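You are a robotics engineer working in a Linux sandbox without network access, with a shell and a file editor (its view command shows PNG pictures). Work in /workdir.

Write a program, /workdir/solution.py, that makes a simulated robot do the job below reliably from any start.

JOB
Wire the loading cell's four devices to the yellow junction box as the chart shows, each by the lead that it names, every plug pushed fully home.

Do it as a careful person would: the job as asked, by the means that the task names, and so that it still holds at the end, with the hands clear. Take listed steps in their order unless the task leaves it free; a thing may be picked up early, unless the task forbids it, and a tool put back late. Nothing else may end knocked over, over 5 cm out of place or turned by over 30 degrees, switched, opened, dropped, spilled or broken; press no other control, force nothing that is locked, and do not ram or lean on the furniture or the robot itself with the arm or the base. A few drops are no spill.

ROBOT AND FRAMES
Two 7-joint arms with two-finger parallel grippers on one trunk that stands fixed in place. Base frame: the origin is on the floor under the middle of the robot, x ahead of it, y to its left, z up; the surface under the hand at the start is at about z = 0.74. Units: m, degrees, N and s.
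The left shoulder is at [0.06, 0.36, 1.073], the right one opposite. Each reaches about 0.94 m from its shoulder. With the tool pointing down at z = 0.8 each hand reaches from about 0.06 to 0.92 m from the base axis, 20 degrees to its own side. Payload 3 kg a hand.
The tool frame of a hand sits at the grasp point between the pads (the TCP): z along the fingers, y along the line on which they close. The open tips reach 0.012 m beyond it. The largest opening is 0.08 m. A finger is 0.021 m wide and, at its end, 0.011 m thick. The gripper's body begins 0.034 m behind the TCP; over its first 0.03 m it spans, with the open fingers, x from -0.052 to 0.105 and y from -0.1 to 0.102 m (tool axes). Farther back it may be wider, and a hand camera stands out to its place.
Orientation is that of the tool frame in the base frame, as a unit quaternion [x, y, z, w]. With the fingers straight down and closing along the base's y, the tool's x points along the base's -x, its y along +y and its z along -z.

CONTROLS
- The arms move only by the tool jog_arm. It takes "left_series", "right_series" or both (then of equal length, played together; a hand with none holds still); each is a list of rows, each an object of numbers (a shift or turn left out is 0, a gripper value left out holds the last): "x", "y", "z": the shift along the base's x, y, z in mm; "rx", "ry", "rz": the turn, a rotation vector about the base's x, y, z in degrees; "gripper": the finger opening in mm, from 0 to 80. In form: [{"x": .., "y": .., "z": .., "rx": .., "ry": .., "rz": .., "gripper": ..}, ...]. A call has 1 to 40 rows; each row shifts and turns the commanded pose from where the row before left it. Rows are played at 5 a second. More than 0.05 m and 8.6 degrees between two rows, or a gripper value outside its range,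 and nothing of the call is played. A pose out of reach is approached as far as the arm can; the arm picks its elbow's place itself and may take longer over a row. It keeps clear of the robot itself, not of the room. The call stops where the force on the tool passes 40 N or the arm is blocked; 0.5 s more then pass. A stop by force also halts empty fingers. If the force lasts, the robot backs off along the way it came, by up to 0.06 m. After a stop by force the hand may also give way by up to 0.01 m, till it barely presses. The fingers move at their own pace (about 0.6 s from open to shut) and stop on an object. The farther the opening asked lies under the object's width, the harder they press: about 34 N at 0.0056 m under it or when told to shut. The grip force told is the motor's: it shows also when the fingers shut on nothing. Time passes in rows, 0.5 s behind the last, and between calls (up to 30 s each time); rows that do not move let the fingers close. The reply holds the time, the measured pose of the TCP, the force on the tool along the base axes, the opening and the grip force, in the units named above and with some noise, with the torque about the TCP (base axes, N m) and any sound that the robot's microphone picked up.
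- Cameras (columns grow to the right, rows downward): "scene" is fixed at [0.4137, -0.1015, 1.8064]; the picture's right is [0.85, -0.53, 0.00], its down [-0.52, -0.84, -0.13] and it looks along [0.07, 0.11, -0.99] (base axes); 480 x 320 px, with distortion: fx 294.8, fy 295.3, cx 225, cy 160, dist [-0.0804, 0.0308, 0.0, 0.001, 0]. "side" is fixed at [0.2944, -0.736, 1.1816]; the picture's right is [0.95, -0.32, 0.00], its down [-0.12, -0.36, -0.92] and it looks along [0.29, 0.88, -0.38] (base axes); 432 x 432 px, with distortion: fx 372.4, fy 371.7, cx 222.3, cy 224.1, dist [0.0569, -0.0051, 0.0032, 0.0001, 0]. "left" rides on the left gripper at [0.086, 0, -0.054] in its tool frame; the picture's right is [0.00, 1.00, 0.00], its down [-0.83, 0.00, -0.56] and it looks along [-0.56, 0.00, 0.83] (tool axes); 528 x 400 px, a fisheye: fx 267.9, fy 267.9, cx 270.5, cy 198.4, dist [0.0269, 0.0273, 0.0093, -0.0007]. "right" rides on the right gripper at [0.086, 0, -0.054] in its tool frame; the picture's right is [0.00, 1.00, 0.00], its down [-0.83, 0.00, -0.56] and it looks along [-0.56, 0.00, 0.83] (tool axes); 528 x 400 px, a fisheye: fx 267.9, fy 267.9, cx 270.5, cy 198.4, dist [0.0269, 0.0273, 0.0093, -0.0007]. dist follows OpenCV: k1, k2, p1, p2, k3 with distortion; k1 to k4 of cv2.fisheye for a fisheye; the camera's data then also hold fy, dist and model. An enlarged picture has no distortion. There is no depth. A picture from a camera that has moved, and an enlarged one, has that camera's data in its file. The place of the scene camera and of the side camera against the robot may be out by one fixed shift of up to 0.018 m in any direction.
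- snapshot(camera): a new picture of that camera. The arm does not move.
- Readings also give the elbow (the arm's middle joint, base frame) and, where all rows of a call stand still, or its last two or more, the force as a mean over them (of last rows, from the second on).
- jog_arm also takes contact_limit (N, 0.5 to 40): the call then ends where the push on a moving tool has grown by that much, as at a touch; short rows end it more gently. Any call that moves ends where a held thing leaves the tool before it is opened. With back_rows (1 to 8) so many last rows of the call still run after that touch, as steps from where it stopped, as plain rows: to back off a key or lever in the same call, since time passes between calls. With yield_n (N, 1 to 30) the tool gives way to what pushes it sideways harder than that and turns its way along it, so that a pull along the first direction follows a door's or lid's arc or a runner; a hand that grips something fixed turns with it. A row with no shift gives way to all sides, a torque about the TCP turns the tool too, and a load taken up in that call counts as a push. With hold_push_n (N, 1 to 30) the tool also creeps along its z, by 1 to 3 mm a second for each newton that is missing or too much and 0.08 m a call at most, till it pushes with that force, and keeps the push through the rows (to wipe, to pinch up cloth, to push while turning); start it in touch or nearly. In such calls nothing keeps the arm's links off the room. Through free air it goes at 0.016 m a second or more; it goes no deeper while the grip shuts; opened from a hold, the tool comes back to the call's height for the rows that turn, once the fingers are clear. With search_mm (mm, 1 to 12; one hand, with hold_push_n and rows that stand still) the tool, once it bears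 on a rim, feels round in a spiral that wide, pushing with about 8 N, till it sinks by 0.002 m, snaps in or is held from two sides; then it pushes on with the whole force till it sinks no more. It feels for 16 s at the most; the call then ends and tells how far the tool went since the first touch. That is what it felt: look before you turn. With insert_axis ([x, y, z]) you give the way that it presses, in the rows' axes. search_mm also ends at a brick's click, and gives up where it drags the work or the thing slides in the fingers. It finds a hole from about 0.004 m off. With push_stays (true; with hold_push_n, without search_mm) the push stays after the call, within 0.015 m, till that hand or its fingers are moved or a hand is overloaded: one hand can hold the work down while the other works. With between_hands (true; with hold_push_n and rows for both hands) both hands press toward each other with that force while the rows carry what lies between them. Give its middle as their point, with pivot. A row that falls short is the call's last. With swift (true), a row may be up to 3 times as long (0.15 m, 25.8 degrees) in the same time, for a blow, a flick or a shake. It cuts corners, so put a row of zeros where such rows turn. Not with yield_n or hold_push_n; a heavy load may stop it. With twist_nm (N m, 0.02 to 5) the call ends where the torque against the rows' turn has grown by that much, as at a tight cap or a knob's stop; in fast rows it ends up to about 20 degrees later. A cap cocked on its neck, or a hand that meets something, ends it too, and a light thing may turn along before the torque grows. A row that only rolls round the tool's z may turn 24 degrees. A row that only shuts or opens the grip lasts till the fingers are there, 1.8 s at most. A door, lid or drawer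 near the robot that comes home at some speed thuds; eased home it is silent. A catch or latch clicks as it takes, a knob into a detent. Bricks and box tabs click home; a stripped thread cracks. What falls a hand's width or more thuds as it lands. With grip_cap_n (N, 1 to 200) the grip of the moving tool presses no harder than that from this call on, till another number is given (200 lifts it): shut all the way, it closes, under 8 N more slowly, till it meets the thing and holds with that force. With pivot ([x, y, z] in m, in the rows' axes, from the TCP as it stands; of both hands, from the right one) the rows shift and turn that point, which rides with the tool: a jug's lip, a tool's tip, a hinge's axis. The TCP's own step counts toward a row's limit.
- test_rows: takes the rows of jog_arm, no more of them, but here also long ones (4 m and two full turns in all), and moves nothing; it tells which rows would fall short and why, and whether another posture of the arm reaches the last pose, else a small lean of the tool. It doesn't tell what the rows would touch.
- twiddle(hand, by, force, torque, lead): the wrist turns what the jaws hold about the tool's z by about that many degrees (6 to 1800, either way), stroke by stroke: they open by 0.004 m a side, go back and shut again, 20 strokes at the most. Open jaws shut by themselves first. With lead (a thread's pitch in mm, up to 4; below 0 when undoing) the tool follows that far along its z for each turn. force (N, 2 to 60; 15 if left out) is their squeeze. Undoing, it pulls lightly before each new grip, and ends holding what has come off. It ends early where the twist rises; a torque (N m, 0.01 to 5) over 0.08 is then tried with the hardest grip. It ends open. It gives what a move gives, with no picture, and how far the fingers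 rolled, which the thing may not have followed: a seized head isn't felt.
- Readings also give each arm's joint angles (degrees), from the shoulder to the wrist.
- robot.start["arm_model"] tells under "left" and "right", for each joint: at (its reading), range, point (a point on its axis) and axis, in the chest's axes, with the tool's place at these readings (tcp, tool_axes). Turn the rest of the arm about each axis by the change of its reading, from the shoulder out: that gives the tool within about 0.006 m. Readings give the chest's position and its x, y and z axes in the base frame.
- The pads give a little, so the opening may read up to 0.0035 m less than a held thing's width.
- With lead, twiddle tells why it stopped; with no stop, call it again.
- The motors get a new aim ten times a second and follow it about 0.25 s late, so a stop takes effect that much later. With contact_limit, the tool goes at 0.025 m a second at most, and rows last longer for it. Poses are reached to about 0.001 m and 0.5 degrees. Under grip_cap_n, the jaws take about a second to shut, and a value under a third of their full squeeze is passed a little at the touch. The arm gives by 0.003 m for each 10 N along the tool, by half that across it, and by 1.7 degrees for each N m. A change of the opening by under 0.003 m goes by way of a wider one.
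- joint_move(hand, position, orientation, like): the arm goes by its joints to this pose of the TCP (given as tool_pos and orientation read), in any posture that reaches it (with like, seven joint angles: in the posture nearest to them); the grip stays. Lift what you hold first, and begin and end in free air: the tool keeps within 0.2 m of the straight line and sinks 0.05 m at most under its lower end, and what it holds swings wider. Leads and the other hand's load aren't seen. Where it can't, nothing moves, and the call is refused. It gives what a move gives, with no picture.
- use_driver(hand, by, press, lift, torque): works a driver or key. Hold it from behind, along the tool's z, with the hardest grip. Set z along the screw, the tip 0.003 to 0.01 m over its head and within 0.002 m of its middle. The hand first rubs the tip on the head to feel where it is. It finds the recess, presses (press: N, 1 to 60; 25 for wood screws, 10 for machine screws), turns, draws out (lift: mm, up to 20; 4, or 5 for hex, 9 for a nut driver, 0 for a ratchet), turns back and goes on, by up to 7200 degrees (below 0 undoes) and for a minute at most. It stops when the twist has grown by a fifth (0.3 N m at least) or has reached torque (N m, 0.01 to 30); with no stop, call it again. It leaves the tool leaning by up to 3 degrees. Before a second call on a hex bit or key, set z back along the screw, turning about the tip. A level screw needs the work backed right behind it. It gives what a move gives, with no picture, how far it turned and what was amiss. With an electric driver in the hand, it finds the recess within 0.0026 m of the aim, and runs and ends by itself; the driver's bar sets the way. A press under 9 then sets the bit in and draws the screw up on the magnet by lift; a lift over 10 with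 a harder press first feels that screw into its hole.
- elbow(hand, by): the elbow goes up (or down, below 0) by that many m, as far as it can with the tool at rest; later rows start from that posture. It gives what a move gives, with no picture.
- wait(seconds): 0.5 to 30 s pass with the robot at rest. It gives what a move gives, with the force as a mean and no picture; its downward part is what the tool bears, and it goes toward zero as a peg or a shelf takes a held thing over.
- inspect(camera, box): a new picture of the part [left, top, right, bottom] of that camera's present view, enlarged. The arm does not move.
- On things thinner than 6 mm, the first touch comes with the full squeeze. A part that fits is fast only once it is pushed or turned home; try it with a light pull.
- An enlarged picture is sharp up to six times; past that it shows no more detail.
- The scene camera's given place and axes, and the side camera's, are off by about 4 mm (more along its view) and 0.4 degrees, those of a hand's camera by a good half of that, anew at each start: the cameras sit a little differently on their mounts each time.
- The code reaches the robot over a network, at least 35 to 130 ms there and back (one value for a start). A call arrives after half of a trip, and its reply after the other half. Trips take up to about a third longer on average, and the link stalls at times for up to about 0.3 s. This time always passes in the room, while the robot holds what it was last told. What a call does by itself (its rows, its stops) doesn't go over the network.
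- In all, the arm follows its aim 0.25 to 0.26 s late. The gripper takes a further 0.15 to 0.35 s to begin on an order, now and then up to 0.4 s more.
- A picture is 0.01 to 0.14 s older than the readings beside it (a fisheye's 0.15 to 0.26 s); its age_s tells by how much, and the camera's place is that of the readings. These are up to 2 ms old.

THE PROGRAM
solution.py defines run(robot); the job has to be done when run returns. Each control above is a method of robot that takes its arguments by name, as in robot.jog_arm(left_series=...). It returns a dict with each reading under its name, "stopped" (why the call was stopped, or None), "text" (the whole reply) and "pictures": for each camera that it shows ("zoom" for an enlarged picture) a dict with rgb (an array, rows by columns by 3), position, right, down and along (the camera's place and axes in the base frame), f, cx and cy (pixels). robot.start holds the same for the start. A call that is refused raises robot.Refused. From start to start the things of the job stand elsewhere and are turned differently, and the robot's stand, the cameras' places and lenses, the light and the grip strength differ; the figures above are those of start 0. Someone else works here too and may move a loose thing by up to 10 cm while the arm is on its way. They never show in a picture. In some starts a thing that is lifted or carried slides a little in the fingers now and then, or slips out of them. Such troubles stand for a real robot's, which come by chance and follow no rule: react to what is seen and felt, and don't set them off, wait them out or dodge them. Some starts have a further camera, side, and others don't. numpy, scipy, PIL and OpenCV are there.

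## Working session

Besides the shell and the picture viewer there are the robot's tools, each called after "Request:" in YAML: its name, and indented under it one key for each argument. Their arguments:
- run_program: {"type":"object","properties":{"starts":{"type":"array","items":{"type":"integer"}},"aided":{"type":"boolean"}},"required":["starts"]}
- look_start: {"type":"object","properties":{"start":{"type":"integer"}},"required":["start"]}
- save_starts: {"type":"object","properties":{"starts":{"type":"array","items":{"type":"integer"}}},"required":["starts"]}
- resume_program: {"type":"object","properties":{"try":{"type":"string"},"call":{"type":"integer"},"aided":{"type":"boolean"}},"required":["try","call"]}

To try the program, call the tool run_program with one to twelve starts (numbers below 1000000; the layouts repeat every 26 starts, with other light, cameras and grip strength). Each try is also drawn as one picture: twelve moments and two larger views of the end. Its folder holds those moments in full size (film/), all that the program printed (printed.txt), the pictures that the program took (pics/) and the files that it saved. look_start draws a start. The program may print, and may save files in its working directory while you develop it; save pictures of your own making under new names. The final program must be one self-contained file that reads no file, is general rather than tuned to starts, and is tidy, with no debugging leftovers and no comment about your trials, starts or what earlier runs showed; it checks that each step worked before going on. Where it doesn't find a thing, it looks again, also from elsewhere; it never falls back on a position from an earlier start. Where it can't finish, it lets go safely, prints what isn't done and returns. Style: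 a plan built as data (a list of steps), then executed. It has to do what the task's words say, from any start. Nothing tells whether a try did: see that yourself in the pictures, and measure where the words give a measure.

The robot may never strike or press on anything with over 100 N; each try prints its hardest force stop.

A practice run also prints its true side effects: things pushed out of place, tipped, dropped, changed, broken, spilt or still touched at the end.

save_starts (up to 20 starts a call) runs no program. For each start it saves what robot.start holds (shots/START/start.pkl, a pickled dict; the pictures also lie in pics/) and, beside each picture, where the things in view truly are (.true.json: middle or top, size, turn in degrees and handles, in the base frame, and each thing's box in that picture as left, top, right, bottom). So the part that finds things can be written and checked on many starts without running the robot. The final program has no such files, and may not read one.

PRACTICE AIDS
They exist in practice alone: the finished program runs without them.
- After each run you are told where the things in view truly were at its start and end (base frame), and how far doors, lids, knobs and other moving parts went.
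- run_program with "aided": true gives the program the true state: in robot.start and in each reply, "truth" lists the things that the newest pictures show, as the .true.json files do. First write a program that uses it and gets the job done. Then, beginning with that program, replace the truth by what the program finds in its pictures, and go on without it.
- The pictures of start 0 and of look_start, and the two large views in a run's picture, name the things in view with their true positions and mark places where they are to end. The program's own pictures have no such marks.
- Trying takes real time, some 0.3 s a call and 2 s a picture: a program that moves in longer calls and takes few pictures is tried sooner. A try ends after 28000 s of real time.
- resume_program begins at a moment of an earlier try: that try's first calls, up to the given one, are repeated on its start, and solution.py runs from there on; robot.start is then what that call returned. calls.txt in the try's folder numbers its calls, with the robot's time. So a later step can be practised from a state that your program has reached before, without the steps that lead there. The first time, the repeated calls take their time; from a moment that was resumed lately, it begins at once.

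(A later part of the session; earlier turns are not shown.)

```bash
cd /workdir && cat src/a_head.py src/b_view.py src/c_sockets.py src/c_the_chart.py
```

```text
"""Wires the loading cell's four devices to the junction box as the wiring chart shows.

The hand cameras find the sockets, read the chart and map the leads. The job is then laid out as a list of
steps, one for each plug, and each step picks its plug, lines it up by sight, pushes it home and checks it.
Lengths are in m and angles in degrees unless a name says otherwise.
"""
import copy
import functools
import itertools
from dataclasses import dataclass

import cv2
import numpy as np
from scipy import ndimage
from scipy.optimize import least_squares
from scipy.spatial.transform import Rotation

HANDS = {"left": 1, "right": -1}
UP = np.array([0.0, 0.0, 1.0])
TABLE_Z = 0.74
FINGER_THICKNESS = 0.011

SOCKET_Z = TABLE_Z + 0.042
DISC_R = 0.0097
HOLE_R = 0.00325
PORT_PITCH = 0.042
PORTS = 6

# A plug's radius by the distance behind its nose: nut, barrel, shoulder and tail.
PROFILE = [(0.0, 0.0075), (0.010, 0.0075), (0.032, 0.0075), (0.034, 0.0062), (0.044, 0.0034)]
NUT_LENGTH, PLUG_LENGTH, PIN_LENGTH = 0.010, 0.044, 0.010
CABLE_R, CABLE_LENGTH = 0.0022, 0.40
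LEAD_LENGTH = CABLE_LENGTH + 2 * PLUG_LENGTH
LIE_Z = TABLE_Z + 0.0075

# Body colours as a share of a light grey beside them, in red, green and blue.
PAINTS = {"yellow": (1.15, 0.92, 0.12), "red": (1.0, 0.22, 0.2), "blue": (0.2, 0.42, 1.0),
          "green": (0.2, 0.7, 0.3), "black": (0.22, 0.22, 0.22), "grey": (0.7, 0.7, 0.72)}
DEVICES = {"blue": "pocket sensor", "red": "door switch", "grey": "gripper valve", "black": "signal beacon"}
LEADS = ("blue", "green", "yellow", "black")


class Setback(Exception):
    """A step did not work out; the message says how."""


def unit(v):
    v = np.asarray(v, float)
    return v / np.linalg.norm(v, axis=-1, keepdims=True)


def heading(yaw, pitch=0.0):
    """The unit vector with this bearing and this rise."""
    a, b = np.radians(yaw), np.radians(pitch)
    return np.array([np.cos(a) * np.cos(b), np.sin(a) * np.cos(b), np.sin(b)])


def bearing(v):
    return float(np.degrees(np.arctan2(v[1], v[0])))


def rise(v):
    return float(np.degrees(np.arctan2(v[2], np.hypot(v[0], v[1]))))


def apart(a, b):
    """The distance over the table between two places."""
    return float(np.hypot(a[0] - b[0], a[1] - b[1]))


def wrap(angle):
    return (angle + 180.0) % 360.0 - 180.0


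def grid(*values):
    return np.array(list(itertools.product(*values)), float)


def spread_out(points, gap):
    """The points, without those that lie within the gap of an earlier one."""
    kept = []
    while len(points):
        kept.append(points[0])
        points = points[np.linalg.norm(points - points[0], axis=1) > gap]
    return kept


def stance(yaw=0.0, lean=0.0):
    """The tool pointing down with its camera facing along yaw, and leaning back by lean."""
    return Rotation.from_euler("yz", [180.0 - lean, yaw], degrees=True)


def paint_of(ratio, names):
    """The name of the paint nearest to a colour that is given as a share of light grey."""
    def feature(c):
        c = np.asarray(c, float) + 0.05
        return np.r_[3.0 * c / c.sum(), 0.6 * np.log(c.max())]
    return min(names, key=lambda n: np.linalg.norm(feature(ratio) - feature(PAINTS[n])))


# ---------------------------------------------------------------- pictures

class View:
    """An enlarged, undistorted picture with its camera's pose, put right by the mount's known error."""

    def __init__(self, picture, mount=None):
        self.rgb = np.asarray(picture["rgb"], np.float32)
        self.f, self.centre = float(picture["f"]), np.array([picture["cx"], picture["cy"]], float)
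        self.told_place = np.array(picture["position"], float)
        self.told_axes = Rotation.from_matrix(np.array([picture[k] for k in ("right", "down", "along")]).T).as_matrix()
        self.correct(np.zeros(6) if mount is None else mount)

    def correct(self, mount):
        """mount: the camera's true shift (m) and turn (rad) in its own axes."""
        self.place = self.told_place + self.told_axes @ mount[:3]
        self.axes = self.told_axes @ Rotation.from_rotvec(mount[3:]).as_matrix()

    def moved(self, turn, shift):
        other = copy.copy(self)
        other.place, other.axes = turn.apply(self.place) + shift, turn.as_matrix() @ self.axes
        return other

    def project(self, points):
        q = (np.asarray(points, float) - self.place) @ self.axes
        return q[..., :2] / np.maximum(q[..., 2:], 1e-4) * self.f + self.centre

    def depth(self, points):
        return (np.asarray(points, float) - self.place) @ self.axes[:, 2]

    def rays(self, pixels):
        xy = (np.asarray(pixels, float) - self.centre) / self.f
        return np.concatenate([xy, np.ones_like(xy[..., :1])], -1) @ self.axes.T

    def on_plane(self, pixels, point, normal):
        rays = self.rays(pixels)
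        return self.place + rays * (np.dot(point - self.place, normal) / (rays @ normal))[..., None]

    def holds(self, points, margin=0.0):
        uv = self.project(points)
        limit = np.array(self.rgb.shape[1::-1]) - 1 - margin
        return np.all((uv >= margin) & (uv <= limit), -1) & (self.depth(points) > 0.01)

    def sample(self, pixels, image=None):
        """Colours at a two-dimensional array of pixel places."""
        pixels = np.asarray(pixels, np.float32)
        return cv2.remap(self.rgb if image is None else image, pixels[..., 0], pixels[..., 1], cv2.INTER_LINEAR,
                         borderMode=cv2.BORDER_REPLICATE)

    def colours(self, points):
        return self.sample(self.project(points))


def peak_offset(values):
    """For each row of values, the column of its highest value, to a fraction."""
    k = np.clip(values.argmax(1), 1, values.shape[1] - 2)
    a, b, c = (values[np.arange(len(k)), k + d] for d in (-1, 0, 1))
    return k + np.clip(0.5 * (a - c) / np.minimum(a - 2 * b + c, -1e-6), -0.5, 0.5)


# ---------------------------------------------------------------- sockets

@dataclass
class Socket:
    name: str
    paint: str
    centre: np.ndarray
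    yaw: float = 0.0

    @property
    def axis(self):
        """The way in."""
        return heading(self.yaw)

    def ring(self, radii, count, centre=None):
        """Points on the face round the hole: count bearings by the given radii."""
        a = np.linspace(0, 2 * np.pi, count, endpoint=False)
        spokes = np.outer(np.cos(a), heading(self.yaw + 90)) + np.outer(np.sin(a), UP)
        return (self.centre if centre is None else centre) + spokes[:, None] * np.asarray(radii)[None, :, None]


def disc_scores(view, centres, yaw, rim=0.63 * DISC_R):
    """How much the picture looks like a dark hole in a plain light disc at each of a grid of centres."""
    grey = cv2.GaussianBlur(view.rgb.mean(2), (0, 0), 0.6)
    probe = Socket("", "", np.zeros(3), yaw)
    hole = np.mean([view.sample(view.project(centres + d), grey) for d in probe.ring([0.4 * HOLE_R], 4)[:, 0]], 0)
    disc = np.array([view.sample(view.project(centres + d), grey) for d in probe.ring([rim], 10)[:, 0]])
    low, high = disc.min(0), disc.max(0)
    return (low - hole - (high - low)) / (high + 10.0) * view.holds(centres, 8)


def face_colour(view, socket):
    """The colour beside and below a disc as a share of the disc's own, and how much it varies there."""
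    disc = np.median(view.colours(socket.ring([0.63 * DISC_R], 16))[:, 0], 0) + 1.0
    beside = view.colours(socket.ring([1.35 * DISC_R], 16))[[0, 8, 9, 10, 11, 12, 13, 14, 15], 0] / disc
    colour = np.median(beside, 0)
    return colour, float(np.abs(beside - colour).max(1).mean())


def spot_sockets(view):
    """All likely sockets in a view from afar, as (score, socket)."""
    xs, ys = np.arange(0.45, 1.0, 0.001), np.arange(-0.65, 0.65, 0.001)
    centres = np.stack(np.broadcast_arrays(xs[:, None], ys[None, :], SOCKET_Z), -1)
    score = disc_scores(view, centres, 0.0)
    spots = []
    for i, j in zip(*np.nonzero((score == ndimage.maximum_filter(score, 15)) & (score > 0.08))):
        socket = Socket("", "", centres[i, j].copy())
        colour, spread = face_colour(view, socket)
        if spread < 0.1 and colour.min() < 0.88:
            socket.paint = paint_of(colour, list(DEVICES) + ["yellow"])
            spots.append((float(score[i, j]), socket))
    return sorted(spots, key=lambda spot: -spot[0])


def find_sockets(views):
    """The box's ports, counted from its left end, and the devices' sockets, as far as the views show them."""
    spots = sorted((spot for view in views for spot in spot_sockets(view)), key=lambda spot: -spot[0])
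    yellow = np.array([socket.centre for _, socket in spots if socket.paint == "yellow"])
    ports = np.array([yellow[np.linalg.norm(yellow - p, axis=1) < PORT_PITCH / 2].mean(0)
                      for p in spread_out(yellow, 0.6 * PORT_PITCH)])
    steps, rows = PORT_PITCH * (np.arange(PORTS) - (PORTS - 1) / 2), []
    for a, b in itertools.permutations(ports, 2):
        row = (a + b) / 2 + np.outer(steps, unit(b - a))
        if a[1] > b[1]:
            rows.append((np.linalg.norm(row[:, None] - ports, axis=2).min(1).max(), row))
    misfit, row = min(rows, key=lambda option: option[0], default=(np.inf, None))
    if misfit > 0.4 * PORT_PITCH:
        return {}
    yaw = bearing(row[0] - row[-1]) - 90
    found = {f"port {k + 1}": Socket(f"port {k + 1}", "yellow", p, yaw) for k, p in enumerate(row)}
    for _, socket in spots:
        name = DEVICES.get(socket.paint)
        if name and name not in found and abs((socket.centre - row.mean(0)) @ heading(yaw)) < 0.07:
            found[name] = Socket(name, socket.paint, socket.centre, yaw)
    return found


def trace_rim(view, socket, radius, doubt=0.008):
    """The middle of the socket's disc or hole and points on its rim, sought within doubt of where it is expected.

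    Both lie on the socket's face. None if it is not seen.
    """
    steps = np.arange(-doubt, doubt, 0.0004)
    centres = socket.centre + steps[:, None, None] * UP + steps[None, :, None] * heading(socket.yaw + 90)
    score = disc_scores(view, centres, socket.yaw, min(0.63 * DISC_R, 1.5 * radius))
    if score.max() < 0.15:
        return None
    centre = centres[score > 0.7 * score.max()].mean(0)
    radii = radius + np.linspace(-1, 1, 29) * min(0.0025, 0.5 * radius)
    spokes = socket.ring([1.0], 36, np.zeros(3))[:, 0]
    for _ in range(2):
        rings = socket.ring(radii, 36, centre)
        if not view.holds(rings, 1).all():
            return None
        colours = view.colours(rings)
        contrast = np.median(colours[:, :4], (0, 1)) - np.median(colours[:, -4:], (0, 1))
        fall = -ndimage.gaussian_filter1d(colours @ unit(contrast), 2.0, 1, order=1, mode="nearest")
        reach = np.interp(peak_offset(fall), np.arange(len(radii)), radii)
        rim = centre + spokes * reach[:, None]
        good = fall.max(1) > 0.4 * np.median(fall.max(1))
        terms = np.c_[spokes @ heading(socket.yaw + 90), spokes[:, 2], np.ones(36)]
        for tolerance in (0.0012, 0.0006):
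            fit = np.linalg.lstsq(terms[good], reach[good], rcond=None)[0]
            good &= np.abs(terms @ fit - reach) < tolerance
        if good.sum() < 24:
            return None
        centre = centre + fit[0] * heading(socket.yaw + 90) + fit[1] * UP
    return centre, rim[good]


def adjust_sockets(sockets, sightings):
    """Fits the sockets and both cameras' mount errors to (hand, view, socket name, rim pixels) sightings.

    Returns the mount errors. The ports share one face; a device's face is drawn weakly toward that bearing.
    """
    names, hands = list(sockets), list(HANDS)
    start = np.array([s.centre for s in sockets.values()])
    is_port = np.array([s.paint == "yellow" for s in sockets.values()])
    views = {id(view): (hand, view) for hand, view, _, _ in sightings}

    def unpack(x):
        mounts = dict(zip(hands, x[:12].reshape(2, 6) * ([0.0025] * 3 + [0.004] * 3)))
        each = x[13:].reshape(-1, 4)
        centres = start + each[:, :3] * 0.02
        row = bearing(centres[is_port][0] - centres[is_port][-1]) - 90
        for hand, view in views.values():
            view.correct(mounts[hand])
        return mounts, DISC_R + x[12] * 0.0003, centres, row + each[:, 3] * np.where(is_port, 0.0, 2.0)

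    def misfit(x):
        _, radius, centres, yaws = unpack(x)
        errors = [x]
        for _, view, name, rim in sightings:
            k = names.index(name)
            spokes = view.on_plane(rim, centres[k], heading(yaws[k])) - centres[k]
            scale = min(1.0, view.f / view.depth(centres[k]) / 1500.0)
            errors.append((np.linalg.norm(spokes, axis=1) - radius) * scale / 0.0002)
        return np.concatenate(errors)

    fit = least_squares(misfit, np.zeros(13 + 4 * len(names)))
    mounts, _, centres, yaws = unpack(fit.x)
    for socket, centre, yaw in zip(sockets.values(), centres, yaws):
        socket.centre, socket.yaw = centre, float(yaw)
    return mounts


# ---------------------------------------------------------------- the chart

def glyph(ink):
    """The largest mark in a patch of ink, stretched to a fixed size for comparing."""
    labels, _ = ndimage.label(ink > 0.5 * ink.max())
    box = ndimage.find_objects(labels)[np.bincount(labels.ravel())[1:].argmax()]
    shape = cv2.GaussianBlur(cv2.resize(ink[box], (20, 28), interpolation=cv2.INTER_AREA), (0, 0), 1.2)
    return unit((shape - shape.mean()).ravel())


def read_digit(ink):
    """The port number that the ink shows, or None if it is not clear."""
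    likeness = np.zeros(PORTS)
    for k, font, stroke in itertools.product(range(PORTS), (cv2.FONT_HERSHEY_SIMPLEX, cv2.FONT_HERSHEY_DUPLEX), (9, 14)):
        drawn = cv2.putText(np.zeros((120, 100), np.uint8), str(k + 1), (15, 95), font, 3.0, 255, stroke)
        likeness[k] = max(likeness[k], glyph(drawn.astype(np.float32)) @ glyph(ink))
    second, best = np.sort(likeness)[-2:]
    return int(likeness.argmax()) + 1 if best > 0.5 and best - second > 0.05 else None


def port_squares(view):
    """The middles of the chart's yellow squares in pixels, from its top row on. The picture is upside down."""
    red, green, blue = np.moveaxis(view.rgb, 2, 0)
    yellow = ndimage.binary_fill_holes((blue < 0.5 * green) & (green > 0.62 * red) & (red > green) & (red > 50))
    disk = cv2.getStructuringElement(cv2.MORPH_ELLIPSE, (int(0.037 * view.f) | 1,) * 2)
    solid = cv2.morphologyEx(yellow.astype(np.uint8), cv2.MORPH_OPEN, disk)
    _, _, stats, centres = cv2.connectedComponentsWithStats(solid, connectivity=4)
    squares = [centre for centre, (x, _, w, h, area) in zip(centres[1:], stats[1:])
               if 0.65 < w / h < 1.6 and area > 0.6 * w * h and 0 < x < solid.shape[1] - w]
    for column in map(np.array, itertools.combinations(sorted(squares, key=lambda c: -c[1]), len(DEVICES))):
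        gaps = np.diff(column, axis=0)
        if np.abs(gaps - gaps.mean(0)).max() < 0.2 * np.linalg.norm(gaps.mean(0)):
            return column
    return None


def read_row(view, square, down):
    """The device, the lead and the port of the chart's row that ends in this square; down leads to the next row."""
    lines = grid(np.arange(-0.2, 0.21, 0.025), np.radians(np.arange(-30, 30, 0.5)))
    ways = np.c_[np.cos(lines[:, 1]), np.sin(lines[:, 1])] * np.linalg.norm(down)
    rays = view.sample(square + lines[:, :1, None] * down + ways[:, None] * np.linspace(0.6, 2.9, 40)[:, None])
    paper = np.percentile(rays, 70, axis=(0, 1)) + 1.0
    inked = np.percentile(1 - (rays / paper).min(2), 10, axis=1)
    on_line = inked >= 0.85 * inked.max()
    lead, left = paint_of(np.median(rays[on_line], (0, 1)) / paper, LEADS), ways[on_line].mean(0)

    def patch(across, along):
        return view.sample(square + np.reshape(across, (-1, 1, 1)) * down + np.reshape(along, (1, -1, 1)) * left) / paper

    along = np.arange(2.0, 6.5, 0.05)
    labelled = ndimage.maximum_filter1d(patch([-0.3, 0.28], along).min(2).max(0), 11) < 0.85
    if inked.max() < 0.3 or not labelled.any():
        return None
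    margins = patch([-0.3, -0.25, 0.23, 0.28], along[labelled.argmax()] + np.linspace(0.1, 0.8, 15))
    device = DEVICES[paint_of(np.median(margins, (0, 1)), DEVICES)]

    field = patch(np.linspace(-0.4, 0.4, 48), np.linspace(0.33, -0.33, 40))[..., 0].astype(np.float32)
    port = read_digit(np.maximum(np.percentile(field, 80) - field, 1e-3))
    return port and (device, lead, f"port {port}")


def read_chart(view):
    """The lead that belongs in each socket, or None if the view does not show the whole chart clearly."""
    squares = port_squares(view)
    if squares is None:
        return None
    rows = [read_row(view, square, down) for square, down in zip(squares, np.gradient(squares, axis=0))]
    if not all(rows) or any(len(set(column)) < len(rows) for column in zip(*rows)):
        return None
    return {socket: lead for device, lead, port in rows for socket in (device, port)}
```

```bash
cd /workdir && cat src/d_plug.py src/e_clearance.py src/f_leads.py
```

```text
# ---------------------------------------------------------------- plugs

@dataclass(eq=False)
class Plug:
    """A plug's pose: nose is the middle of the nut's front face, and axis points along the pin."""
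    lead: str
    nose: np.ndarray
    axis: np.ndarray
    score: float = 0.0

    @property
    def yaw(self):
        return bearing(self.axis)

    @property
    def middle(self):
        return self.nose - 0.021 * self.axis

    @property
    def tail(self):
        return self.nose - PLUG_LENGTH * self.axis

    @property
    def raised(self):
        """Whether it is up at the height of the sockets."""
        return self.nose[2] > TABLE_Z + 0.03

    def moved(self, turn, shift):
        return Plug(self.lead, turn.apply(self.nose) + shift, turn.apply(self.axis), self.score)

    def nudged(self, x):
        """Shifted along, across and over its axis (m) and turned about its barrel in yaw and pitch."""
        side = heading(self.yaw + 90)
        over = heading(self.yaw, rise(self.axis) + 90)
        axis = unit(self.axis + np.tan(np.radians(x[3])) * side + np.tan(np.radians(x[4])) * over)
        middle = self.middle + x[0] * self.axis + x[1] * side + x[2] * over
        return Plug(self.lead, middle + 0.021 * axis, axis, self.score)


def plug_contours(plug, eye, gripped):
    """Points on the plug's rims and flanks as seen from the eye, with each one's tangent.

    Their number does not depend on the pose, so the same points can be followed while the pose is fitted.
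    Of a gripped plug, the parts that lie against the pads are left out.
    """
    back = -plug.axis
    behind = (eye - plug.nose) @ back
    toward = eye - plug.nose - behind * back
    distance, toward = np.linalg.norm(toward), unit(toward)
    aside = np.cross(back, toward)

    def spokes(angles):
        return np.outer(np.cos(angles), toward) + np.outer(np.sin(angles), aside)

    points, tangents = [], []
    shoulder = np.r_[-55:56:10, 125:236:10] if gripped else np.r_[-175:176:10]
    for (s, radius), degrees in ((PROFILE[0], np.r_[-54:55:6]), (PROFILE[1], np.r_[-54:55:6]),
                                 (PROFILE[2], shoulder), (PROFILE[4], np.r_[-120:121:20])):
        points.append(plug.nose + s * back + radius * spokes(np.radians(degrees)))
        tangents.append(spokes(np.radians(degrees + 90)))
    for (s0, r0), (s1, r1) in () if gripped else (PROFILE[1:3], PROFILE[3:5]):
        slope = (r0 - r1) / (s1 - s0)
        limb = np.arccos(np.clip((r0 - (behind - s0) * slope) / distance, -1, 1))
        for spoke in spokes(np.array([limb, -limb])):
            a, b = plug.nose + s0 * back + r0 * spoke, plug.nose + s1 * back + r1 * spoke
            points.append(np.linspace(a, b, 12)[1:-1])
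            tangents.append(np.tile(unit(b - a), (10, 1)))
    return np.vstack(points), np.vstack(tangents)


def in_plain_sight(plug, eye, points):
    """Which of the points on the plug are hidden neither by the plug nor by the start of its cable."""
    way = points[:, None] + unit(eye - points)[:, None] * np.linspace(0.002, 0.06, 20)[None, :, None]
    s = (plug.nose - way) @ plug.axis
    off = np.linalg.norm(way - plug.nose + s[..., None] * plug.axis, axis=2)
    radius = np.interp(s, *np.array(PROFILE + [(PLUG_LENGTH + 1e-4, 1.3 * CABLE_R)]).T, left=0)
    return np.all(off > radius - 0.00005, 1)


def fit_plug(view, guess, spread, starts, gripped=False):
    """Fits the plug's outline to the picture's edges.

    spread: how far the guess may be off, in the order of Plug.nudged. starts: nudges to begin from.
    The score of the result is the share of the outline that lies on an edge.
    """
    blur = max(1.0, 0.00014 * view.f / view.depth(guess.middle))
    tones = cv2.GaussianBlur(np.log(view.rgb + 15.0), (0, 0), blur)
    slopes = [cv2.Sobel(tones, cv2.CV_32F, *d, scale=blur / 8) for d in ((1, 0), (0, 1))]
    spread = np.asarray(spread, float)

    def outline(x):
        plug = guess.nudged(x)
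        points, tangents = plug_contours(plug, view.place, gripped)
        uv = view.project(points)
        along = unit(view.project(points + 1e-4 * tangents) - uv)
        return uv, along[:, ::-1] * [1, -1], in_plain_sight(plug, view.place, points) & view.holds(points, 3)

    def edges(uv, normals, offsets):
        """How sharp an edge that runs with the outline lies at each offset from each of its points."""
        pixels = uv[:, None] + normals[:, None] * offsets[None, :, None]
        gx, gy = (view.sample(pixels, slope) for slope in slopes)
        nx, ny = normals[:, 0, None, None], normals[:, 1, None, None]
        across, along = np.linalg.norm(gx * nx + gy * ny, axis=2), np.linalg.norm(gx * ny - gy * nx, axis=2)
        return np.maximum(across - 0.5 * along, 0)

    def merit(x, slack):
        uv, normals, shown = outline(x)
        sharp = edges(uv, normals, np.linspace(-slack, slack, 5) * blur).max(1)
        return float((sharp / (sharp + 0.04))[shown].sum() / (0.7 * shown.sum() + 0.25 * len(shown)))

    def refine(x):
        for reach in (6, 4, 2.5, 2.5):
            uv, normals, shown = outline(x)
            offsets = np.linspace(-reach, reach, 29) * blur
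            sharp = edges(uv, normals, offsets)
            found = np.interp(peak_offset(sharp * np.exp(-0.7 * (offsets / offsets[-1]) ** 2)), np.arange(29), offsets)
            trust = shown * sharp.max(1) / (sharp.max(1) + 0.04)
            nearby = [plug_contours(guess.nudged(x + 0.01 * d), view.place, gripped)[0] for d in np.diag(spread)]
            effect = 100 * ((view.project(nearby) - uv) * normals).sum(2).T
            step = np.zeros(5)
            for scale in (0.6 * reach, 0.4 * reach, 0.3 * reach):
                weight = trust / (1 + ((found - effect @ step) / (scale * blur)) ** 2) ** 2 / blur ** 2
                step = np.linalg.solve(effect.T @ (effect * weight[:, None]) + np.eye(5),
                                       effect.T @ (found * weight) - x / spread)
            x = x + step * spread
        return x

    def doubt(x):
        return 0.004 * np.sum((x / spread) ** 2)

    ranked = sorted((np.asarray(x, float) for x in starts), key=lambda x: doubt(x) - merit(x, 3.0))
    best = max(map(refine, [np.zeros(5)] + ranked[:8]), key=lambda x: merit(x, 0.7) - doubt(x))
    plug = guess.nudged(best)
    plug.score = merit(best, 0.7)
    return plug


def fit_lying(view, guess, doubt):
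    """Fits a plug that lies on the table within doubt of the guess."""
    starts = grid(np.arange(-1.3, 0.71, 0.1) * doubt, np.arange(-0.45, 0.46, 0.15) * doubt, [0], (-6, 0, 6), [0])
    return fit_plug(view, guess, [0.5 * doubt, 0.25 * doubt, 0.0008, 4, 2], starts)


def fit_gripped(view, guess):
    """Fits a plug between the pads, which stand upright in the view's frame; it may have slid or tipped there."""
    starts = grid([0], (-0.0012, 0, 0.0012), np.arange(-0.006, 0.0031, 0.0007), [0], (-5, 0, 5))
    plug = fit_plug(view, guess, [0.002, 0.0015, 0.002, 0.7, 2], starts, True)
    if plug.score > 0.68:
        return plug
    starts = grid(np.arange(-0.009, 0.0091, 0.003), [0], np.arange(-0.009, 0.0051, 0.001), [0], np.arange(-24, 25, 6))
    return max(plug, fit_plug(view, guess, [0.005, 0.0015, 0.004, 0.7, 10], starts, True), key=lambda p: p.score)


def fit_seated(view, socket, lead):
    """Fits the plug in a socket; it may stand proud of it, or hang from it by its pin."""
    starts = [(-gap, 0, -0.024 * np.sin(np.radians(droop)), yaw, droop)
              for gap, yaw, droop in grid(np.arange(-0.002, 0.0101, 0.001), (-4, 0, 4), (0, 10, 20))]
    return fit_plug(view, Plug(lead, socket.centre, socket.axis), [0.005, 0.002, 0.003, 3, 6], starts)


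def seat_gap(view, socket, plug):
    """How far a plug stands off its socket: its nut's back rim is measured against the upper rim of the socket's disc."""
    centres = socket.centre + grid(*[np.arange(-0.004, 0.0041, 0.0002)] * 2) @ [UP, heading(socket.yaw + 90)]
    arc = socket.ring(DISC_R + np.array([-0.0006, 0.0004, 0.0011]), 32, np.zeros(3))[:17]
    inner, outer, beyond = (np.log(view.colours(centres[:, None] + ring).min(2) + 15.0) for ring in arc.swapaxes(0, 1))
    score = np.sqrt(np.maximum(inner - outer - np.abs(outer - beyond), 0)).mean(1)
    over = PROFILE[1][1] * UP
    top = centres[score >= 0.97 * score.max()].mean(0) + over
    rim = view.on_plane(view.project(plug.nose - NUT_LENGTH * plug.axis + over), top, UP)
    return float((top - rim) @ socket.axis) - NUT_LENGTH


# ---------------------------------------------------------------- room for the hand

@dataclass
class Block:
    """An upright box that stands on the table, given in the axes of the socket that it belongs to."""
    socket: Socket
    near: float
    far: float
    half_width: float
    height: float

    def distance(self, points):
        offset = points - self.socket.centre
        depth, aside = offset @ self.socket.axis, offset @ heading(self.socket.yaw + 90)
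        out = np.stack([np.maximum(self.near - depth, depth - self.far), np.abs(aside) - self.half_width,
                        points[..., 2] - TABLE_Z - self.height], -1)
        return np.linalg.norm(np.maximum(out, 0), axis=-1) + np.minimum(out.max(-1), 0)

    def corners(self):
        axes = np.array([self.socket.axis, heading(self.socket.yaw + 90), UP])
        foot = np.r_[self.socket.centre[:2], TABLE_Z]
        return foot + grid((self.near, self.far), (-self.half_width, self.half_width), (0, self.height)) @ axes


def blocks_of(socket, wired):
    """What stands at a socket: its fixture, and its plug with the stiff start of the cable if it is wired."""
    if socket.paint == "yellow":
        blocks = [Block(socket, 0.0, 0.08, 0.04, 0.085)]
    else:
        blocks = [Block(socket, 0.0, 0.06, 0.032, 0.095), Block(socket, 0.004, 0.06, 0.025, 0.145)]
    return blocks + [Block(socket, -PLUG_LENGTH - 0.004, 0.0, 0.0075, 0.05)] * wired


def box_edges(*spans):
    """Points along the edges of a box with these spans in x, y and z."""
    lines = []
    for k in range(3):
        run = np.linspace(*spans[k], int((spans[k][1] - spans[k][0]) / 0.008) + 2)
        lines += itertools.product(*(run if j == k else spans[j] for j in range(3)))
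    return np.array(lines)


HAND_BODY = np.vstack([box_edges((-0.032, 0.032), (-0.102, 0.102), (-0.11, -0.034)),
                       box_edges((-0.052, -0.028), (-0.016, 0.016), (-0.084, -0.044)),
                       box_edges((0.07, 0.094), (-0.022, 0.022), (-0.08, -0.047)),
                       box_edges((0.094, 0.113), (-0.022, 0.022), (-0.09, -0.06))])


def clearance(blocks, place, turn, opening):
    """How far the hand at this pose stays from the blocks."""
    tip, root = opening / 2 + FINGER_THICKNESS, opening / 2 + 0.024
    points = np.vstack([HAND_BODY, box_edges((-0.0105, 0.0105), (-tip, tip), (-0.01, 0.012)),
                        box_edges((-0.0105, 0.0105), (-root, root), (-0.034, -0.02))])
    points = place + turn.apply(points)
    return min(float(block.distance(points).min()) for block in blocks)


# ---------------------------------------------------------------- leads on the table

MARK_PITCH = 0.005


def hidden_by(view, blocks):
    """The pixels in which the blocks or the camera's own open fingers may stand."""
    rows, columns = np.indices(view.rgb.shape[:2])
    aside, down = np.abs(columns - view.centre[0]) / view.f, (rows - view.centre[1]) / view.f
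    hidden = (((down > 0.27) & (aside > 0.28)) | (down > 0.55)).astype(np.uint8)
    for block in blocks:
        corners = block.corners()
        if view.depth(corners).min() > 0.01:
            cv2.fillConvexPoly(hidden, cv2.convexHull(view.project(corners).round().astype(np.int32)), 1)
    return cv2.dilate(hidden, np.ones((5, 5), np.uint8))


class TableMap:
    """A stretch of the table seen from straight above: which lead covers each cell, and the plugs that lie there."""

    def __init__(self, view, low, high, cell, blocks):
        self.view, self.low, self.cell = view, np.array(low[:2], float), cell
        xs, ys = (np.arange(low[k], high[k], cell) for k in (0, 1))
        points = np.stack(np.broadcast_arrays(xs[:, None], ys[None, :], LIE_Z), -1)
        pixels = view.project(points)
        self.seen = view.holds(points, 1) & (view.sample(pixels, hidden_by(view, blocks)) == 0)
        self.shade = self.against_table(view.sample(pixels) + 1.0)
        red, green, blue = np.moveaxis(self.shade / (self.shade.sum(2, keepdims=True) + 0.15), 2, 0)
        found = {"blue": (blue - red > 0.17) & (blue - green > 0.05),
                 "green": green - np.maximum(red, blue) > 0.09,
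                 "yellow": (green - blue > 0.13) & (red - blue > 0.16) & (red < 1.45 * green)}
        coloured, tone = np.any(list(found.values()), 0), self.shade.max(2)
        plain = self.seen & ~self.grown(coloured, 0.001) & (red - blue < 0.14)
        shadowed = self.grown(self.grown(coloured, 0.004, cv2.MORPH_OPEN), 0.011)
        found["black"] = plain & (tone < np.where(shadowed, 0.36, 0.45))
        self.leads = {lead: self.grown(mask & self.seen, 0.0016, cv2.MORPH_CLOSE) for lead, mask in found.items()}
        glossy = self.grown(plain & (tone < 0.48), 0.0032, cv2.MORPH_CLOSE) & plain & (tone < 0.85)
        self.plugs = distinct([plug for lead, mask in {**self.leads, "black": glossy}.items()
                               for plug in self.find_plugs(lead, mask)])
        for plug in self.plugs:
            ends = (plug.nose - np.outer([0.028, -0.003], plug.axis))[:, :2]
            pixels = ((ends - self.low) / cell).round().astype(int)[:, ::-1].tolist()
            cv2.line(self.leads[plug.lead].view(np.uint8), *pixels, 1, int(0.012 / cell))

    def grown(self, mask, radius, operation=cv2.MORPH_DILATE):
        disk = cv2.getStructuringElement(cv2.MORPH_ELLIPSE, (2 * round(radius / self.cell) + 1,) * 2)
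        return cv2.morphologyEx(mask.astype(np.uint8), operation, disk) > 0

    def against_table(self, rgb):
        """Every cell's colour as a share of the bare table's there. What lies off the table counts as unseen."""
        if self.seen.sum() < 100:
            return np.ones_like(rgb)
        hue = rgb / rgb.sum(2, keepdims=True)
        level = np.median(rgb[self.seen])
        cast = np.median(hue[self.seen & (rgb.mean(2) > 0.5 * level)], 0)
        bare = self.seen & (np.abs(hue - cast).max(2) < 0.04) & (rgb.mean(2) > 0.4 * level)
        for k in (0, 1):
            seen, count = self.seen.sum(k), bare.sum(k)
            off = ndimage.binary_opening((count < 0.3 * seen) & (seen * self.cell > 0.1), np.ones(int(0.025 / self.cell)))
            stretches, _ = ndimage.label(~off)
            self.seen &= np.expand_dims(stretches == np.bincount(stretches, count * ~off).argmax(), k)
        bare &= self.seen
        balanced = rgb / (3 * cast)
        grey = balanced.mean(2)
        for _ in range(2):
            weight = bare.astype(np.float32)
            total, count = (cv2.GaussianBlur(a, (0, 0), 0.012 / self.cell) for a in (grey * weight, weight))
            light = (total + 0.001 * level) / (count + 0.001)
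            bare &= grey > 0.7 * light
        return balanced / light[..., None]

    def at(self, layer, points):
        """A layer's values under the points; 0 outside the map."""
        index = (np.asarray(points)[..., :2] - self.low) / self.cell
        return ndimage.map_coordinates(layer, np.moveaxis(index, -1, 0), output=np.float32, order=1)

    def places(self, mask):
        return self.low + np.argwhere(mask) * self.cell

    def likely(self, lead, mask):
        """How likely each cell is to hold the lead: it may also run under another one, or out of sight."""
        covered = np.any([other for name, other in self.leads.items() if name != lead], 0) | ~self.seen
        return np.where(mask, 1.0, 0.4 * covered).astype(np.float32)

    def shows(self, lead, place):
        return self.at(self.leads[lead], [place])[0] > 0.25

    def cable(self, lead, start, count):
        """Further marks along a lead's cable, so many at most, as far as it can be followed."""
        bends, likely = np.arange(-45, 46, 3), self.likely(lead, self.leads[lead])
        marks, shown, place, yaw = [], 0, start.place, start.yaw
        while len(marks) < min(count, shown + 12):
            ways = heading(yaw + bends, 0 * bends).T
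            cover = self.at(likely, place + ways[:, None] * np.arange(0.003, 0.019, 0.0015)[:, None]).mean(1)
            if cover.max() < 0.25:
                break
            weight = np.maximum(cover - 0.75 * cover.max(), 0)
            yaw = wrap(yaw + bends @ weight / weight.sum())
            place = place + MARK_PITCH * heading(yaw)
            marks.append(Mark(self, place, yaw))
            if self.shows(lead, place):
                shown = len(marks)
        return marks[:shown]

    def in_the_way(self, hold):
        """The leads that lie across a held plug or where the fingers would come down, each with its area in mm2."""
        half = hold.opening / 2 + FINGER_THICKNESS + 0.001
        steps = grid(np.arange(-0.011, 0.0121, 0.001), np.arange(-half, half, 0.001))
        points = hold.place + steps @ [heading(hold.yaw), heading(hold.yaw + 90)]
        beside = np.abs(steps[:, 1]) > hold.opening / 2 + 0.003
        spine = grid(np.arange(-0.065, 0, 0.001), np.arange(-0.0015, 0.002, 0.001))
        upon = hold.plug.nose + spine @ [hold.plug.axis, heading(hold.plug.yaw + 90)]
        others = points if hold.on_cable else np.vstack([points, upon])
        areas = {lead: self.at(mask, points[beside] if lead == hold.plug.lead else others).sum()
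                 for lead, mask in self.leads.items()}
        return {lead: area for lead, area in areas.items() if area > 10}

    def litter(self, plug):
        """The share of the table round this pose of a plug that other leads cover or that is not seen."""
        steps = grid(np.arange(-0.075, 0.02, 0.002), np.arange(-0.036, 0.037, 0.002))
        points = plug.nose + steps @ [plug.axis, heading(plug.yaw + 90)]
        free = self.seen & ~np.any([mask for lead, mask in self.leads.items() if lead != plug.lead], 0)
        return 1 - np.average(self.at(free, points), weights=0.045 - np.abs(steps[:, 1]))

    def find_plugs(self, lead, mask):
        """The places where the mask has the shape of a plug."""
        likely = self.likely(lead, mask)
        bulky = ndimage.uniform_filter(mask.astype(np.float32), int(0.011 / self.cell) | 1) > 0.68
        labels, count = ndimage.label(bulky)
        along, across = np.meshgrid(np.arange(-0.056, 0.0101, 0.002), np.arange(-0.012, 0.0121, 0.0015))
        radius = np.interp(-along, *np.array(PROFILE[1:] + [(PLUG_LENGTH + 1e-4, CABLE_R)]).T)
        inside = (np.abs(across) < radius - 0.0005) & (along < -NUT_LENGTH)
        outside = (np.abs(across) > radius + 0.0015) | (along > -NUT_LENGTH + 0.002)
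        nut = (np.abs(across) < 0.006) & (along > -NUT_LENGTH + 0.002) & (along < 0.004)
        weight = inside / inside.sum() - 0.7 * outside / outside.sum() - 0.3 * nut / nut.sum()

        def best_at(spot, yaws, shifts):
            c, s = (f(np.radians(yaws))[:, None, None, None] for f in (np.cos, np.sin))
            u, v = along + 0.022 + shifts[:, 0, None, None], across + shifts[:, 1, None, None]
            score = (self.at(likely, spot + np.stack([u * c - v * s, u * s + v * c], -1)) * weight).sum((2, 3))
            i, j = np.unravel_index(score.argmax(), score.shape)
            nose = np.r_[spot, LIE_Z] + heading(yaws[i]) * (0.022 + shifts[j, 0]) + heading(yaws[i] + 90) * shifts[j, 1]
            return Plug(lead, nose, heading(yaws[i]), float(score[i, j]))

        def refined(rough):
            return best_at(rough.nose[:2] - 0.022 * rough.axis[:2], rough.yaw + np.arange(-9.0, 10, 3),
                           grid(np.arange(-0.003, 0.0031, 0.001), np.arange(-0.002, 0.0021, 0.0007)))

        def cable_from(place, yaw):
            bends = np.arange(-24.0, 25, 3)
            rays = place + heading(yaw + bends, 0 * bends).T[:, None] * np.arange(0.012, 0.034, 0.002)[:, None]
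            return self.at(likely, rays).mean(1).max()

        def sense(plug):
            """The plug's score, and more if the cable leaves it at the tail rather than at the nut."""
            nut = plug.nose - NUT_LENGTH * plug.axis
            return plug.score + 0.4 * (cable_from(plug.tail, plug.yaw + 180) - cable_from(nut, plug.yaw))

        found, shifts = [], grid(np.arange(-0.009, 0.01, 0.003), (-0.003, 0, 0.003))
        for label in range(1, count + 1):
            cells = self.places(labels == label)
            for spot in spread_out(cells[np.argsort(np.linalg.norm(cells - cells.mean(0), axis=1))], 0.014)[:4]:
                rough = best_at(spot, np.arange(0.0, 360, 12), shifts)
                if rough.score > 0.35:
                    opposite = best_at(spot, rough.yaw + np.arange(156.0, 205, 12), shifts)
                    found.append(max(refined(rough), refined(opposite), key=sense))
        return [plug for plug in found
                if plug.score > 0.6 and self.at(self.seen, [plug.nose, plug.middle, plug.tail]).min() > 0.5]


@dataclass
class Mark:
    """A place on a cable, the way that the cable runs there, and the map that shows it."""
    table: TableMap
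    place: np.ndarray
    yaw: float


def lies_over(marks, others):
    """Above 0 if the first of two leads shows where their marks meet, below 0 if the second does."""
    def colour(mark, place):
        return np.array([mark.table.at(tone, [place])[0] for tone in np.moveaxis(mark.table.shade, 2, 0)])

    meetings = [colour(a, (a.place + b.place) / 2) for a in marks for b in others
                if a.table is b.table and apart(a.place, b.place) < 0.8 * MARK_PITCH]
    if not meetings:
        return 0.0
    first, second = (np.median([colour(mark, mark.place) for mark in lead], 0) for lead in (marks, others))
    return float(np.sum((meetings - (first + second) / 2) @ (first - second)))


def distinct(plugs):
    """The plugs, the clearest first, without second sightings of the same one."""
    kept = []
    for plug in sorted(plugs, key=lambda plug: -plug.score):
        offsets = [(plug.middle - other.middle, other.axis) for other in kept]
        if all(abs(d @ axis) > 0.03 or np.linalg.norm(d - (d @ axis) * axis) > 0.011 for d, axis in offsets):
            kept.append(plug)
    return kept
```

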